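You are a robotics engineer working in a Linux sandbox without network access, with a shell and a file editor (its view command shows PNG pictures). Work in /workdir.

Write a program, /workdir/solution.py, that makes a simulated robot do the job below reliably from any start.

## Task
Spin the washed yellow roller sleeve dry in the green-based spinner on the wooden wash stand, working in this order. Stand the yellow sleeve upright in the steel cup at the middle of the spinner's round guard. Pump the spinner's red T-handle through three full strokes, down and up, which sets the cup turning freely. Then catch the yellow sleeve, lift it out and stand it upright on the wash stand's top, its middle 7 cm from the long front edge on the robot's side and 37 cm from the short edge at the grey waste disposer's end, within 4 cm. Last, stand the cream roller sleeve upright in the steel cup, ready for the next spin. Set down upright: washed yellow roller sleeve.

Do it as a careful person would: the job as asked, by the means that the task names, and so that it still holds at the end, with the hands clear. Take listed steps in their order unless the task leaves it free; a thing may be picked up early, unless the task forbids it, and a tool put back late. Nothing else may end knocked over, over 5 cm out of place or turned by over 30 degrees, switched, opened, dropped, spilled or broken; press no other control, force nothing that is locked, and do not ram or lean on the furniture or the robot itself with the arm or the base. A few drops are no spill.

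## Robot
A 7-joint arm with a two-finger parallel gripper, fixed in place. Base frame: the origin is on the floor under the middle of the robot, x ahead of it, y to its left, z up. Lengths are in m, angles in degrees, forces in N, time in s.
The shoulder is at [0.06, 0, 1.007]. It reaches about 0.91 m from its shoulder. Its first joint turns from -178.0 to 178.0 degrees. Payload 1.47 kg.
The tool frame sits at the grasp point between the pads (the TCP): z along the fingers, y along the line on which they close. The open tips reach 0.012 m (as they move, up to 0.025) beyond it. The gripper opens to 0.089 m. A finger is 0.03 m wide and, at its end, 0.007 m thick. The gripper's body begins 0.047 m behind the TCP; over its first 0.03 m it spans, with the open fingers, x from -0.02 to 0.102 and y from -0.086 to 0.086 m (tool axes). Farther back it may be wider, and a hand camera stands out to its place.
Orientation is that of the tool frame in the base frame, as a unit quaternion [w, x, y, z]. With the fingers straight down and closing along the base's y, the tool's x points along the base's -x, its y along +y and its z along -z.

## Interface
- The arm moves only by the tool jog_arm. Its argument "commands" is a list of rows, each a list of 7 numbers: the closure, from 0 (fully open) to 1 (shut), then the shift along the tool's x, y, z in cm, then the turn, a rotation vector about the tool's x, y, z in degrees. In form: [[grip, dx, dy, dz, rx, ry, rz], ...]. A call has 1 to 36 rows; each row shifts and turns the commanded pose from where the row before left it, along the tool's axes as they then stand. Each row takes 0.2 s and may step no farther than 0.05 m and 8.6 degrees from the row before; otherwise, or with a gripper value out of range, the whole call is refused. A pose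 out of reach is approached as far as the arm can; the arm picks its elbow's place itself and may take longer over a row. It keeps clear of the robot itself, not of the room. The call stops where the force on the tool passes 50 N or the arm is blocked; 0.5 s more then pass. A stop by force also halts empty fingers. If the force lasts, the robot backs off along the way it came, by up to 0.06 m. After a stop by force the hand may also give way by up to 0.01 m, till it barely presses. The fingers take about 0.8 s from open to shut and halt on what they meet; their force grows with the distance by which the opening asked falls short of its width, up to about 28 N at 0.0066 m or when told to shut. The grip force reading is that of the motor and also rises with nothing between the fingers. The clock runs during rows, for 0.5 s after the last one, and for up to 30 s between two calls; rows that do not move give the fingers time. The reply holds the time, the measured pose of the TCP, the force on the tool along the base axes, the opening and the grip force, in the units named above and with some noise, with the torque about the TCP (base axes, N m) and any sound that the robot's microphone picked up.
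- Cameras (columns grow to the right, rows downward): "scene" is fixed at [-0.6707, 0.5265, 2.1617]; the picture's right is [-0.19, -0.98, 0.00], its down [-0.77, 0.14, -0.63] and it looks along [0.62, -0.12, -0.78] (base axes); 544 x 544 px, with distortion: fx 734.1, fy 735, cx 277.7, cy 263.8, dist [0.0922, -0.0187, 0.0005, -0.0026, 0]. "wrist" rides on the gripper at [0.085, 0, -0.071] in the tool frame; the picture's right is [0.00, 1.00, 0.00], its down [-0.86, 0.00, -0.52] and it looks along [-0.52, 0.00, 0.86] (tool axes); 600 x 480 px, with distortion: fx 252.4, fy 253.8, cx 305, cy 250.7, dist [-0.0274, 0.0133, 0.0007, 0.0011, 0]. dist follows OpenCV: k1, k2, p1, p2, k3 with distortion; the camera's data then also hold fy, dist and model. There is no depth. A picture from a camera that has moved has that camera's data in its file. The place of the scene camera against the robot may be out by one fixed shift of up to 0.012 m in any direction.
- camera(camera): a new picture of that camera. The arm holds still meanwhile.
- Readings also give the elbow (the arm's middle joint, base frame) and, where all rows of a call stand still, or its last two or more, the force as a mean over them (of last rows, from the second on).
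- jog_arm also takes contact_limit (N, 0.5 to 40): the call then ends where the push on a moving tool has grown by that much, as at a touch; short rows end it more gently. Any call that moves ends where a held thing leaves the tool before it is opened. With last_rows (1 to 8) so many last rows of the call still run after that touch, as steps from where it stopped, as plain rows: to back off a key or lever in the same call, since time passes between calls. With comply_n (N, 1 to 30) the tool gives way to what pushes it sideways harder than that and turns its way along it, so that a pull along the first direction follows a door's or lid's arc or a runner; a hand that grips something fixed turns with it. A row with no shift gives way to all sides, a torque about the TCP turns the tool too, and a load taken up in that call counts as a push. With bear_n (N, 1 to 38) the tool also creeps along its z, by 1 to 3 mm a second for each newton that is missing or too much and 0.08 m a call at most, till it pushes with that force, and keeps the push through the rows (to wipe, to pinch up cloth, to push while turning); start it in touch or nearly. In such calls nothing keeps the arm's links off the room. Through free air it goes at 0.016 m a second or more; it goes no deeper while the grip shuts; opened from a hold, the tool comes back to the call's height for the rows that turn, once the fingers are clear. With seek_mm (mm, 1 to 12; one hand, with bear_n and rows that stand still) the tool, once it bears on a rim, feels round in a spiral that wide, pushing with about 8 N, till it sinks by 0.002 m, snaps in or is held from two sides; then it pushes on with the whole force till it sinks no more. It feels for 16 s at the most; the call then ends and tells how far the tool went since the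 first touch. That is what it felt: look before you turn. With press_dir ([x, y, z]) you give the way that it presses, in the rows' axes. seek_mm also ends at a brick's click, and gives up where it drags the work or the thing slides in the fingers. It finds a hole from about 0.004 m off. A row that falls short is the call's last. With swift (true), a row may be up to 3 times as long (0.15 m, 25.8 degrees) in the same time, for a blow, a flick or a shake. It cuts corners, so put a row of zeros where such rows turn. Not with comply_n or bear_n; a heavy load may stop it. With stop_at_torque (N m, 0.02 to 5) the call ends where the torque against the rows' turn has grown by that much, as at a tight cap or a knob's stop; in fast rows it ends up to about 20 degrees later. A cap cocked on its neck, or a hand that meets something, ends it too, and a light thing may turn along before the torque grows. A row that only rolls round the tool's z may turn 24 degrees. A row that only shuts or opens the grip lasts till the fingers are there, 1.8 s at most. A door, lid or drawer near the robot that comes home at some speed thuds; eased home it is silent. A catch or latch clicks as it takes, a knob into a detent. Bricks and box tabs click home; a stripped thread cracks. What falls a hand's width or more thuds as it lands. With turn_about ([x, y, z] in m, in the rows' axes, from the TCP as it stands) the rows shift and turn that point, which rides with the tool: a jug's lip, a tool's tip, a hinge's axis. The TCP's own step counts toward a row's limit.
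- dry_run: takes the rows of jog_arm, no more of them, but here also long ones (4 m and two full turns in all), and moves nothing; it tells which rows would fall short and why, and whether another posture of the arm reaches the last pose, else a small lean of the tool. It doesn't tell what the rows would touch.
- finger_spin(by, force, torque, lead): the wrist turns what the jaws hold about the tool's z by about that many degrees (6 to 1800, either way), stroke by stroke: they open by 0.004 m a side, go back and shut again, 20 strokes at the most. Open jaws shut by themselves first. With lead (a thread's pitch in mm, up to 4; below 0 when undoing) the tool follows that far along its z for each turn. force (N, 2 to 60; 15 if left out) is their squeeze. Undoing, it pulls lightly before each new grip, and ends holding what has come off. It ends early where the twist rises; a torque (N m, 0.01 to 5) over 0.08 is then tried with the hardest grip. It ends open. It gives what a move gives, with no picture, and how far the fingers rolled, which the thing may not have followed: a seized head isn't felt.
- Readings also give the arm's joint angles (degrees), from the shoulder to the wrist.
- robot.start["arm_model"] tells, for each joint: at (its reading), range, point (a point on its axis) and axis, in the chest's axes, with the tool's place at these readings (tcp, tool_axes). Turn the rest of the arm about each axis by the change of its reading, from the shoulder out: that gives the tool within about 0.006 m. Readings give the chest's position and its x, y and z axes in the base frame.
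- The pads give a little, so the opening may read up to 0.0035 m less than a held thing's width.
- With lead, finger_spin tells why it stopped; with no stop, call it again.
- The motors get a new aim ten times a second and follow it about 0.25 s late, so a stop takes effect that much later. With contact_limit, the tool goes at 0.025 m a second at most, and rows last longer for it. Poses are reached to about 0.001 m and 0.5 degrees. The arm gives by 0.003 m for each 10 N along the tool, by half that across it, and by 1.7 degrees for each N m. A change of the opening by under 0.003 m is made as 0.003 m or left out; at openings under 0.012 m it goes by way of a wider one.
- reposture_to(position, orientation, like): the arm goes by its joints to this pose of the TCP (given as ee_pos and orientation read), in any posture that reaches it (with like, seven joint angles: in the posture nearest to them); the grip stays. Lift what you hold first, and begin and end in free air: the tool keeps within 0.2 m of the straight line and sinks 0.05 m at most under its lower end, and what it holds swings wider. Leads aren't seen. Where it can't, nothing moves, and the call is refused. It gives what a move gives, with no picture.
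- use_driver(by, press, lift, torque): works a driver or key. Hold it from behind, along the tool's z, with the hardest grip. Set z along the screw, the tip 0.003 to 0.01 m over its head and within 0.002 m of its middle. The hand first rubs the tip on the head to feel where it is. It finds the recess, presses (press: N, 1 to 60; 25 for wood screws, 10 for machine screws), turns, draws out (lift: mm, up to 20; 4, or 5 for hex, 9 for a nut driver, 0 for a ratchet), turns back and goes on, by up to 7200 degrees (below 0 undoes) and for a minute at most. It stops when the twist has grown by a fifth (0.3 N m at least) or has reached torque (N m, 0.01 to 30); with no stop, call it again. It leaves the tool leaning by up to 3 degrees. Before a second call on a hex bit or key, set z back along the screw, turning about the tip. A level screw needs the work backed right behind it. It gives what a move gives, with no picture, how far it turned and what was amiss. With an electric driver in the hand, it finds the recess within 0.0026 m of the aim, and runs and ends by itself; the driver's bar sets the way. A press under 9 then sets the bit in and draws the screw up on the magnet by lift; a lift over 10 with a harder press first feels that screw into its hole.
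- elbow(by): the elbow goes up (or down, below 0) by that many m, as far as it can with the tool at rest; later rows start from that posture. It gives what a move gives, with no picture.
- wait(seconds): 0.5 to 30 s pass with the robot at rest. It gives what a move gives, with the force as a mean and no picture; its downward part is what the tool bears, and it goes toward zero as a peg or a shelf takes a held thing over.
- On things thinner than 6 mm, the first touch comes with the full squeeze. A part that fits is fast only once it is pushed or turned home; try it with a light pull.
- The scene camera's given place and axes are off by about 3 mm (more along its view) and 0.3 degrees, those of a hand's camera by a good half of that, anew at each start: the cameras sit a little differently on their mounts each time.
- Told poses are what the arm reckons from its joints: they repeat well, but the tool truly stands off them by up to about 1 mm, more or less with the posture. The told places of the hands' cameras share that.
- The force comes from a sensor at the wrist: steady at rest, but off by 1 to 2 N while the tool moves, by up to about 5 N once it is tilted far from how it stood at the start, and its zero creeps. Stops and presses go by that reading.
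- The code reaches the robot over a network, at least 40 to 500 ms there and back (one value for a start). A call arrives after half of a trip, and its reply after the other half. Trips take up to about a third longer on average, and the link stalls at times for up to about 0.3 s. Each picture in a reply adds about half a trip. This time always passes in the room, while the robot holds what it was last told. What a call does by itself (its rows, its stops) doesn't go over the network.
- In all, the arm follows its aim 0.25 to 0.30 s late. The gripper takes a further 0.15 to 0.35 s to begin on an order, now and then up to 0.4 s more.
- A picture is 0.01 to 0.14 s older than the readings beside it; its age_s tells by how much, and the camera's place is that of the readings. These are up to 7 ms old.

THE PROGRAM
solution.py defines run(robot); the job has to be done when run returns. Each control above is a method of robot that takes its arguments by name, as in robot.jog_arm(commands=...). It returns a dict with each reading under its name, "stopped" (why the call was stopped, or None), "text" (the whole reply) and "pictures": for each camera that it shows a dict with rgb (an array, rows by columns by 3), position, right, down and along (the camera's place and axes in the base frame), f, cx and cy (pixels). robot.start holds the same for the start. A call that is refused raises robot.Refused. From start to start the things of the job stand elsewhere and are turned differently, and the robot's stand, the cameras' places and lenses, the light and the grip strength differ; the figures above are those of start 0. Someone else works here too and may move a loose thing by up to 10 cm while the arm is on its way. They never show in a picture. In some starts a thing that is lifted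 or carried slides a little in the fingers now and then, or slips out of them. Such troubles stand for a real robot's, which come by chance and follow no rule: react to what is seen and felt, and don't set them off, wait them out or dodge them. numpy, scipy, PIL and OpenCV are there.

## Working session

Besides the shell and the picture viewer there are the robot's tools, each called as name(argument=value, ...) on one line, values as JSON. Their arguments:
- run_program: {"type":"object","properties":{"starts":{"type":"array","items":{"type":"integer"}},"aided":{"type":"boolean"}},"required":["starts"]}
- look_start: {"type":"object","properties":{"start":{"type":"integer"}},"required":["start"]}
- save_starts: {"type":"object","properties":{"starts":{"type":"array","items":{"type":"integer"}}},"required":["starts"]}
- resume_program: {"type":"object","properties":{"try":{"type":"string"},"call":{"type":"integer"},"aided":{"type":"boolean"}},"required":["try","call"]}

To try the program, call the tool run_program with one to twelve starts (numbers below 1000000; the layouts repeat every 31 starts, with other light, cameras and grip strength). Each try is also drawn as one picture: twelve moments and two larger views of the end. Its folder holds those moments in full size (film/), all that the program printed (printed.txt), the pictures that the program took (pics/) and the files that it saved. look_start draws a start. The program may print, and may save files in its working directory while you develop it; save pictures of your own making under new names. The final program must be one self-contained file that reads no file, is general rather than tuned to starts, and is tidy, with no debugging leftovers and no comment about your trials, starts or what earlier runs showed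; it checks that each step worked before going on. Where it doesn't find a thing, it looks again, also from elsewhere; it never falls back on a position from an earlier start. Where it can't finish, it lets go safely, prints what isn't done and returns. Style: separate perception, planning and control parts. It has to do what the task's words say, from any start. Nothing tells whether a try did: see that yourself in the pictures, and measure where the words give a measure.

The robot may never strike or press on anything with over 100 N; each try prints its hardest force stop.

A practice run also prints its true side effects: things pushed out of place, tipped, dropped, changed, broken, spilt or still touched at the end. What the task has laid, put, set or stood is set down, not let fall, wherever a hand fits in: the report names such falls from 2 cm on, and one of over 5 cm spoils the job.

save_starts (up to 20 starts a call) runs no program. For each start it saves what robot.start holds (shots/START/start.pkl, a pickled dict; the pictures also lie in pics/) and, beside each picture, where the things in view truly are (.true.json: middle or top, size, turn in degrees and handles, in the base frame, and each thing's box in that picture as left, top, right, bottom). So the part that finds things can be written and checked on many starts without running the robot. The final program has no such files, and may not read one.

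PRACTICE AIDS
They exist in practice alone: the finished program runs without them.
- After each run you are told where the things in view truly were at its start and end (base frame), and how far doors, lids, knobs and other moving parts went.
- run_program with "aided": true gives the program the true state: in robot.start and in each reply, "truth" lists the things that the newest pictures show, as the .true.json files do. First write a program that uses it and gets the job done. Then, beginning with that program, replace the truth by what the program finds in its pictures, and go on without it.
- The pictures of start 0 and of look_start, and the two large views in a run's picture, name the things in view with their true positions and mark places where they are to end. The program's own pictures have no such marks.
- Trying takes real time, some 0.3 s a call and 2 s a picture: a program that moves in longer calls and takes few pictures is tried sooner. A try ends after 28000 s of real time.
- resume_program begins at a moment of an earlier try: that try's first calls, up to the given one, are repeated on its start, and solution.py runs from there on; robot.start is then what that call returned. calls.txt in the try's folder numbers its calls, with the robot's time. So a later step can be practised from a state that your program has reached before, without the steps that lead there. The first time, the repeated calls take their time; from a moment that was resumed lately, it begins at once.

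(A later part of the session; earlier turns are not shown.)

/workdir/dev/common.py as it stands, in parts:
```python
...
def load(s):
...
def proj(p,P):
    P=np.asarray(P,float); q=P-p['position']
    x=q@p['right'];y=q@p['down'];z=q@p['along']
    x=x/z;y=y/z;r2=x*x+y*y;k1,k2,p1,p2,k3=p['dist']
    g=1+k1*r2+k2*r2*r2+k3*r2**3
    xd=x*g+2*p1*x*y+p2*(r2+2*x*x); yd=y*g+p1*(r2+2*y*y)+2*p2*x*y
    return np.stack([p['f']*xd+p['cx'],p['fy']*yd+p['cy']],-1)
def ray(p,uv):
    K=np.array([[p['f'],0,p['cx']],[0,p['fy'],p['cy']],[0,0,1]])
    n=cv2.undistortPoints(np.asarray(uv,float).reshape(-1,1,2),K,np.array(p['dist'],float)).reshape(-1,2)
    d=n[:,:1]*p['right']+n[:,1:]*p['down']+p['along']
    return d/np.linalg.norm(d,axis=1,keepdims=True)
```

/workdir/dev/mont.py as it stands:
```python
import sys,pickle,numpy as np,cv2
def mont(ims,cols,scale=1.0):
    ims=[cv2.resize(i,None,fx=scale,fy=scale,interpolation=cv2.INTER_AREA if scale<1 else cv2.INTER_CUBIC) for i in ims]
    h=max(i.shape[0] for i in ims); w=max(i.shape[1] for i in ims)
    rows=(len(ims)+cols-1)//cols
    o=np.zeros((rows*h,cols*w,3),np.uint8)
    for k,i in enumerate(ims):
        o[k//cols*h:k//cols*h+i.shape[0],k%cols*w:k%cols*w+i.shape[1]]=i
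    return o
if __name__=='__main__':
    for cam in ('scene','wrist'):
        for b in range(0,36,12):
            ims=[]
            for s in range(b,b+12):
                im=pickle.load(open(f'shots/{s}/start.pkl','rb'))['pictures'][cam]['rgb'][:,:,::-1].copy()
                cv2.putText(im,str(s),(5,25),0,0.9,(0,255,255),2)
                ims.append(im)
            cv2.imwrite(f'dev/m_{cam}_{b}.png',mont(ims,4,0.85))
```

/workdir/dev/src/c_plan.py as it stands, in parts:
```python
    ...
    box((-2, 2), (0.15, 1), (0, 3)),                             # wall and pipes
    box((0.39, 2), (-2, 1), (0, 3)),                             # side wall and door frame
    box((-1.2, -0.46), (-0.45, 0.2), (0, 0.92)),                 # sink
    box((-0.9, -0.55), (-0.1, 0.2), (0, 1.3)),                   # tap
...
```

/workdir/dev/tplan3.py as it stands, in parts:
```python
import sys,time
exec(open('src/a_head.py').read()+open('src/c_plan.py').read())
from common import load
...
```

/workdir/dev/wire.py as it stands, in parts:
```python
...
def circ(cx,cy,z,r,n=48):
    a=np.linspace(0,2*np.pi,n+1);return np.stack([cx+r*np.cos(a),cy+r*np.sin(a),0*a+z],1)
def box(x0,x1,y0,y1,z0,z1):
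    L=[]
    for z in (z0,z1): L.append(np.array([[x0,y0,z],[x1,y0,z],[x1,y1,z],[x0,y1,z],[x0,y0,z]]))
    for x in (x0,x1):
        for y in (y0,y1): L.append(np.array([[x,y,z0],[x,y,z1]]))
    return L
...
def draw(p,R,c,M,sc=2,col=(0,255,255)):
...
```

```bash
cd /workdir/dev; cat > z2.py <<'E'
from wire import *
ims=[]
for s,cam in ((0,'scene'),(2,'scene'),(4,'scene'),(10,'scene'),(22,'scene'),(17,'scene')):
    d,th,R,c=load(s);p=d['pictures'][cam]
    M=box(.40,.52,-.27,.21,0,2)+box(-.4,.4,-.2,.2,.875,.9)
    B=box(-.14,-.02,.07,.28,1.48,1.6)+[circ(-.11,.175,z,.035) for z in (.75,1,1.25,1.48)]
    M+=[(b-c)@R for b in B]
    ims.append(draw(p,R,c,M,1.2))
cv2.imwrite('o.png',mont(ims,3))
E
python z2.py
```

```text
(no output)
```

View /workdir/dev/o.png

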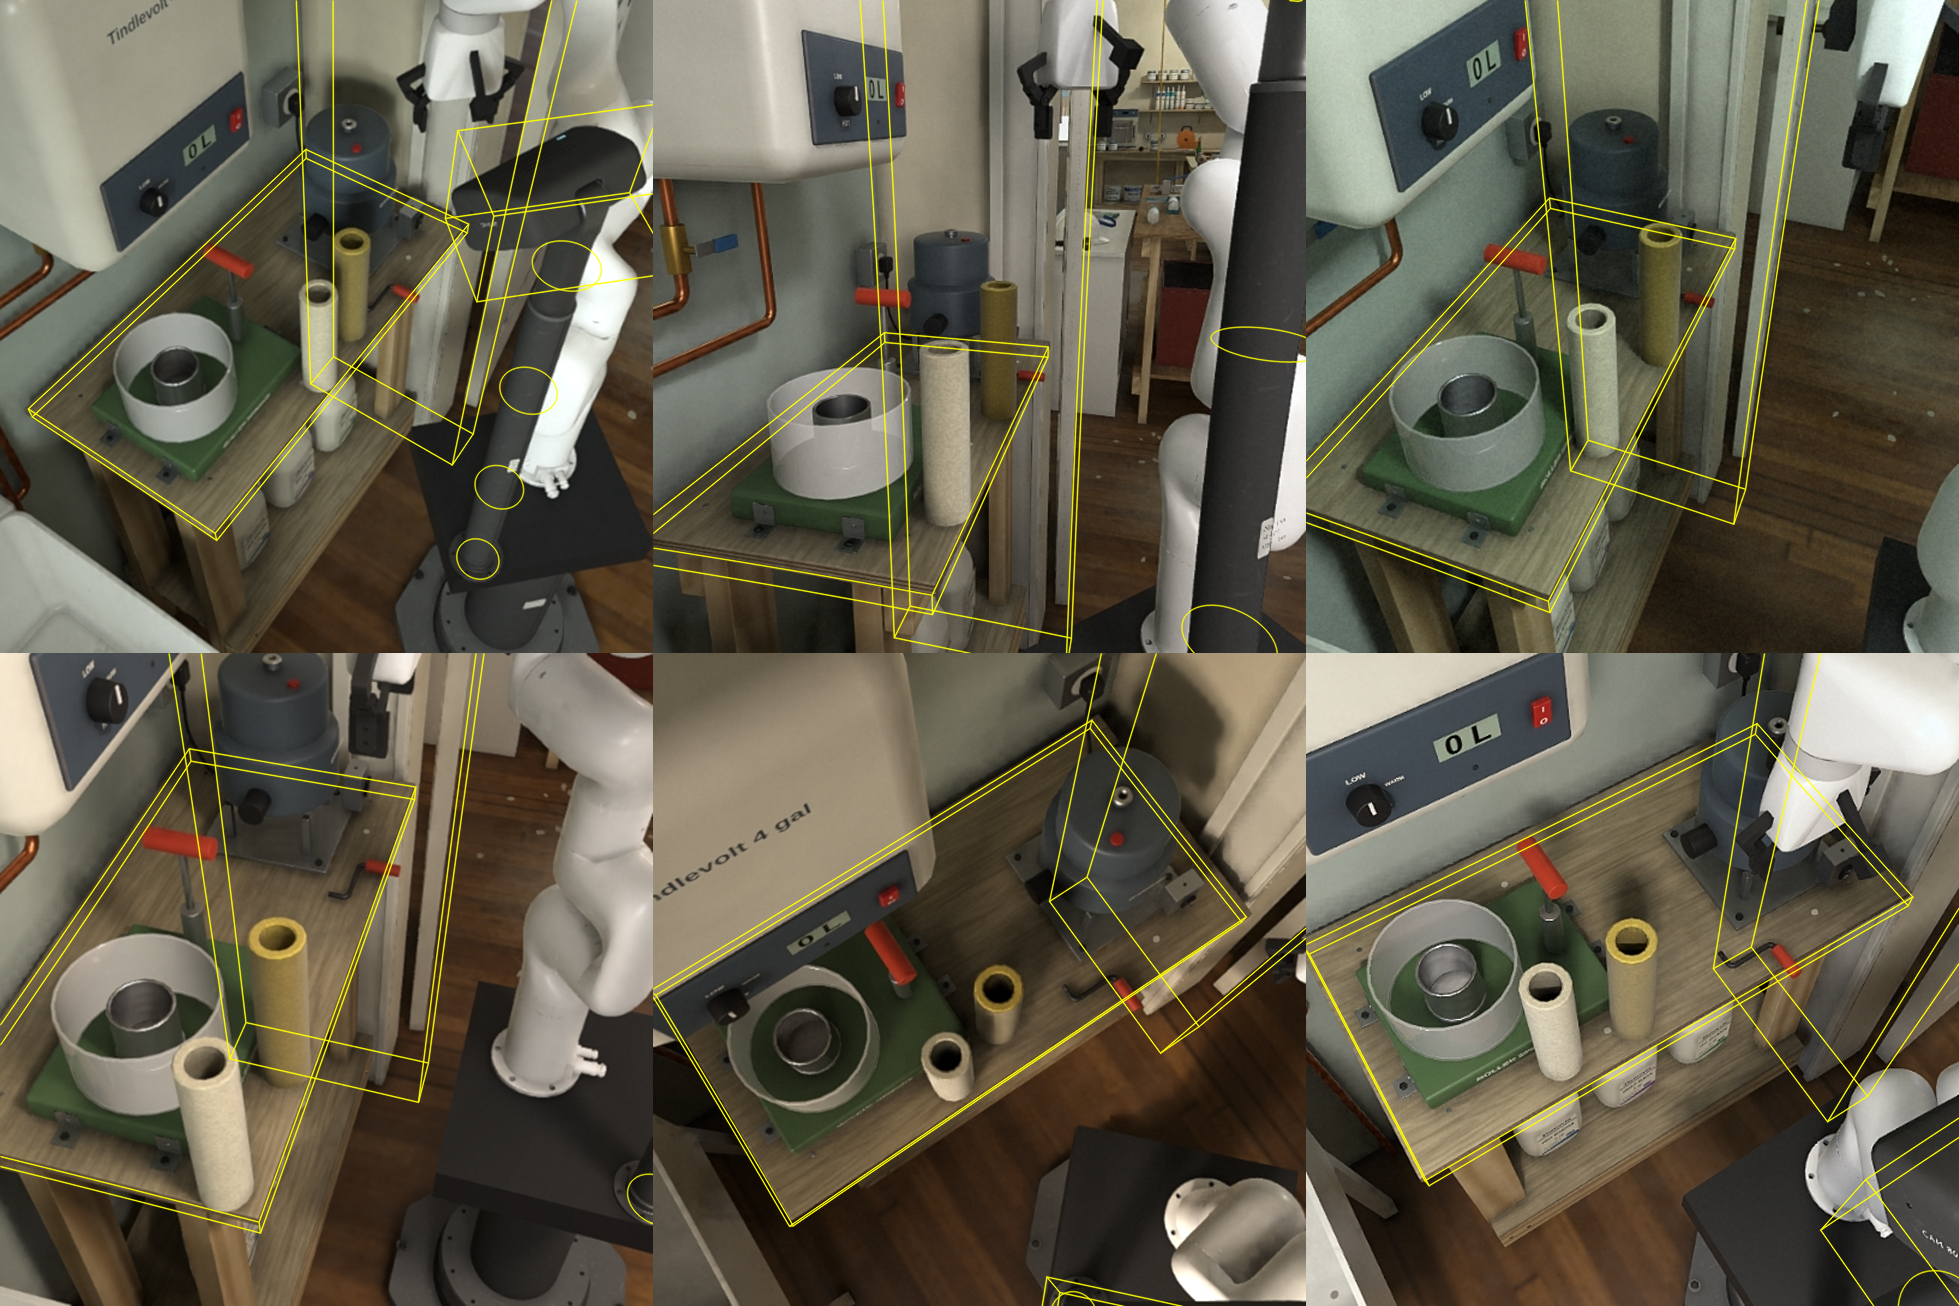

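```bash
cd /workdir/dev; cat > z3.py <<'E'
from common import *
np.set_printoptions(precision=3,suppress=True)
for s,pts in ((4,[(1700-1306,503),(1712-1306,490),(1742-1306,455)]),(10,[(380,1082-653),(390,1070-653),(420,1028-653)]),(22,[(1147-653,1015-653)]),(17,[(1800-1306,1085-653),(1825-1306,1078-653),(1890-1306,1055-653)]),(2,[(1040-653,617),(1082-653,600)]),(0,[(435,430),(470,410)])):
    d,th,R,c=load(s);p=d['pictures']['scene']
    r=ray(p,np.array(pts)/1.2);P=p['position']-r*(p['position'][2]/r[:,2:]);print(s,(P-c)@R)
E
python z3.py
cat > z4.py <<'E'
from common import *
from mont import mont
ims=[]
for s in range(40):
    d,th,R,c=load(s)
    for cam in ('scene','wrist'):
        p=d['pictures'][cam];P=np.array([.45,-.9,.3])@R.T+c
        if (P-p['position'])@p['along']>.1:
            uv=proj(p,P)
            if 30<uv[0]<520 and 30<uv[1]<460 and ((P-p['position'])@p['along'])>0.6*np.linalg.norm(P-p['position']):
                from wire import *
                im=draw(p,R,c,box(.42,.54,-1.1,-.2,0,2),0.9);cv2.putText(im,f'{s}{cam}',(5,22),0,.7,(0,255,255),2);ims.append(im)
print(len(ims));cv2.imwrite('o.png',mont(ims[:9],3))
E
python z4.py
```

```text
4 [[ 0.429 -0.168 -0.   ]
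 [ 0.482 -0.186 -0.   ]
 [ 0.631 -0.231  0.   ]]
10 [[ 0.431 -0.169  0.   ]
 [ 0.472 -0.185  0.   ]
 [ 0.622 -0.229 -0.   ]]
22 [[ 0.431 -0.176  0.   ]]
17 [[ 0.4   -0.165  0.   ]
 [ 0.462 -0.182  0.   ]
 [ 0.633 -0.218  0.   ]]
2 [[ 0.571 -0.174  0.   ]
 [ 0.669 -0.285  0.   ]]
0 [[ 0.47  -0.176  0.   ]
 [ 0.585 -0.226  0.   ]]
24
```

View /workdir/dev/o.png

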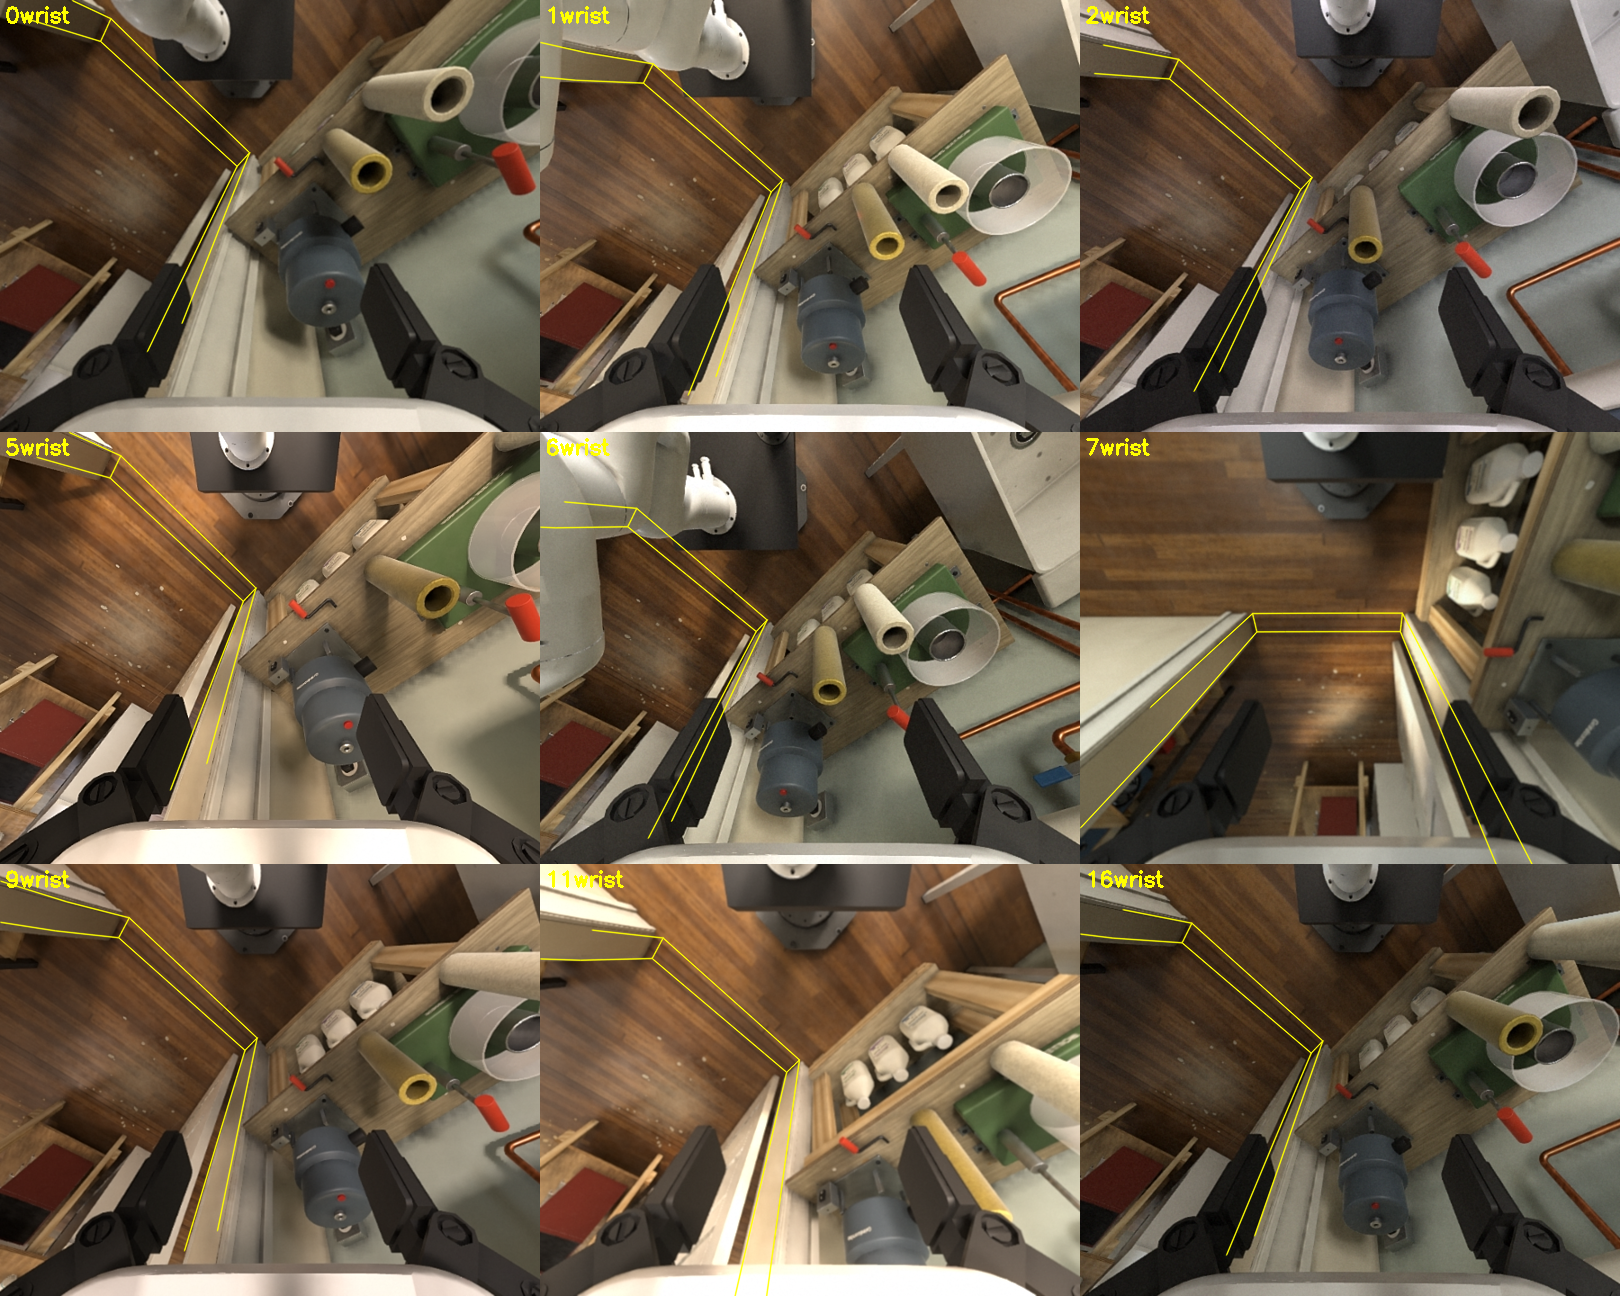

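```bash
cd /workdir/dev; python - <<'E'
s=open('src/c_plan.py').read()
s=s.replace("""    box((0.39, 2), (-2, 1), (0, 3)),                             # side wall and door frame
""","""    box((0.4, 2), (-0.2, 1), (0, 3)),                            # side wall, behind the doorway
    box((0.4, 2), (-2, -1.07), (0, 3)),                          # and before it
    box((0.58, 2), (-0.28, 0), (0, 3)),                          # open door
""")
open('src/c_plan.py','w').write(s)
E
export OMP_NUM_THREADS=1 OPENBLAS_NUM_THREADS=1; (python tplan2.py 0 3 7 > o1.txt 2>&1 &  python tplan2.py 17 22 > o2.txt 2>&1; wait); cat o1.txt o2.txt; python tplan3.py 0 22 | grep -v '^ *\['
```

```text
start 0 shoulder [ 0.103 -0.538  1.007] yellow [ 0.047 -0.156] cream [-0.074 -0.175]
   in    n 500 best 0.33 (m 0.95) n>.7 0 of 420 [-28.  99. 156. 123. 120. -84.   7.] [  91.  -92.  -23.  164.  -59.   50. -143.]
   pump  n 300 best 0.56 (m 0.64) n>.7 0 of 624 [ 67. -17.  -6. 112.  14.  51.  17.] [-96.  18. 160. 112.   7.  50.  22.]
   out   n 500 best 0.80 (m 0.95) n>.7 3 of 679 [133. -26. -31. 128. -83.  51. -90.] [-58.  16. 164. 120. -74.  59. -88.]
   cream n 500 best 0.94 (m 0.95) n>.7 11 of 558 [150. -10. -27. 114. -59. 112. -60.] [127. -77.  -7. 167. -71.  75. -97.]
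start 3 shoulder [ 0.152 -0.588  1.007] yellow [-0.008 -0.147] cream [-0.255 -0.161]
   in    n 500 best 0.74 (m 0.74) n>.7 9 of 576 [-20.  96. 143. 130. 105. -70.  17.] [ -44.  107.  137.  156.  -89.   69. -146.]
   pump  n 300 best 1.00 (m 1.00) n>.7 238 of 511 [-152.  -88.  -42.  110. -129.  126. -119.] [  36.  -13.   38.  112.  -29.   38. -133.]
   out   n 500 best 0.75 (m 0.75) n>.7 11 of 670 [   5.   71.  120.  120. -115.   72. -117.] [ -15.   35.  111.  117.  -95.   36. -106.]
   cream n 500 best 0.95 (m 0.96) n>.7 73 of 595 [  64.   62.  106.   93. -126.  141.  -79.] [-119.  -55.  -77.   96. -115.  135.  -74.]
start 7 shoulder [-0.23  -0.53   1.007] yellow [-0.001 -0.131] cream [-0.159 -0.157]
   in    n 448 best 0.88 (m 0.95) n>.7 1 of 518 [108. -36. -71. 116.  33.  75.  84.] [ 102.  -78.  -44.  156.  -58.   32. -164.]
   pump  n 300 best 0.86 (m 0.86) n>.7 156 of 604 [-27.  66. 125. 117. -43.  60.  22.] [105. -26. -37. 119.  22.  51. -24.]
   out   n 392 best 0.81 (m 0.95) n>.7 1 of 594 [ 54. -60.  25. 146.  64.  37. 131.] [ 82. -50.  14. 156.  27.   8. 164.]
   cream n 500 best 0.95 (m 0.96) n>.7 28 of 444 [135. -81. -32. 142. 137. -49.   8.] [129. -77. -20. 141. 139. -51.  21.]
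start 17 shoulder [ 0.11  -0.47   1.007] yellow [-0.061 -0.159] cream [-0.173 -0.157]
   in    n 454 best 0.88 (m 0.95) n>.7 16 of 420 [ 118.  -86.   -5.  158.  -74.  109. -101.] [ 110.  -93.   -5.  160.  -72.   98. -112.]
   pump  n 300 best 0.98 (m 0.99) n>.7 232 of 533 [ -73.   49.  139.  117.  -62.   83. -110.] [  38.  -26.   -3.  119.  -23.   56. -136.]
   out   n 390 best 0.94 (m 0.95) n>.7 36 of 563 [ 87. -21. -15. 123. -73.  70. -85.] [ 51. -21.  14. 124. -63.  59. -89.]
   cream n 500 best 0.95 (m 0.96) n>.7 133 of 512 [114. -32. -16. 131. -70. 103. -72.] [ 39.   0.  46. 101. -57. 113. -65.]
start 22 shoulder [ 0.103 -0.538  1.007] yellow [-0.013 -0.129] cream [-0.112 -0.164]
   in    n 500 best 0.64 (m 0.94) n>.7 0 of 525 [ 125. -105.  -38.  153.  -71.   64. -158.] [  96.  -80.  -34.  158.  -49.   36. -164.]
   pump  n 300 best 0.77 (m 0.80) n>.7 44 of 611 [-161.   20. -147.  110.   34.   57.    4.] [-157.   19. -150.  111.   32.   56.    5.]
   out   n 500 best 0.95 (m 0.95) n>.7 2 of 670 [-63.  21. 164. 126. -76.  49. -91.] [-53.  32. 149. 133. -85.  40. -97.]
   cream n 500 best 0.95 (m 0.95) n>.7 22 of 589 [ 50.  39.  95.  95. -81. 145. -47.] [ -16.   97.  150.  165.  -99.  100. -108.]
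start 0 shoulder [ 0.103 -0.538  1.007] mast [-0.141 -0.535  0.   ] yellow [ 0.047 -0.156] cream [-0.074 -0.175]
yaw pick [ 0.625 13.389 35.85  56.948 64.822] cup [-28.573 -23.316  -6.134  21.193  27.433]
0 868 bad 291 room 6 own 248 lim [ 0 23 10  0  0  0  6]
1 577 bad 73 room 0 own 12 lim [12  0 19  0  9 18 12]
2 504 bad 448 room 0 own 273 lim [ 7  0 74  0 82  1 75]
3 56 bad 43 room 0 own 23 lim [ 0  0  5  0 12  0 11]
4 13 bad 8 room 0 own 7 lim [0 0 0 0 0 0 4]
5 5 bad 0 room 0 own 0 lim [0 0 0 0 0 0 0]
6 5 bad 0 room 0 own 0 lim [0 0 0 0 0 0 0]
7 5 bad 2 room 0 own 2 lim [0 0 0 0 0 0 0]
start 22 shoulder [ 0.103 -0.538  1.007] mast [-0.141 -0.535  0.   ] yellow [-0.013 -0.129] cream [-0.112 -0.164]
yaw pick [21.948 35.85  52.651 66.213 70.605] cup [-28.573 -24.479  -4.913  17.988  24.988]
0 1086 bad 440 room 58 own 352 lim [ 1  9 19  0  0  0  7]
1 646 bad 80 room 0 own 1 lim [27  0  9  0  8 13 19]
2 566 bad 497 room 0 own 231 lim [ 12   0  85   0 124   1 116]
3 69 bad 64 room 0 own 33 lim [ 0  0  5  0  9  0 29]
4 5 bad 2 room 0 own 2 lim [0 0 0 0 0 0 2]
5 3 bad 0 room 0 own 0 lim [0 0 0 0 0 0 0]
6 3 bad 0 room 0 own 0 lim [0 0 0 0 0 0 0]
7 3 bad 0 room 0 own 0 lim [0 0 0 0 0 0 0]
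```

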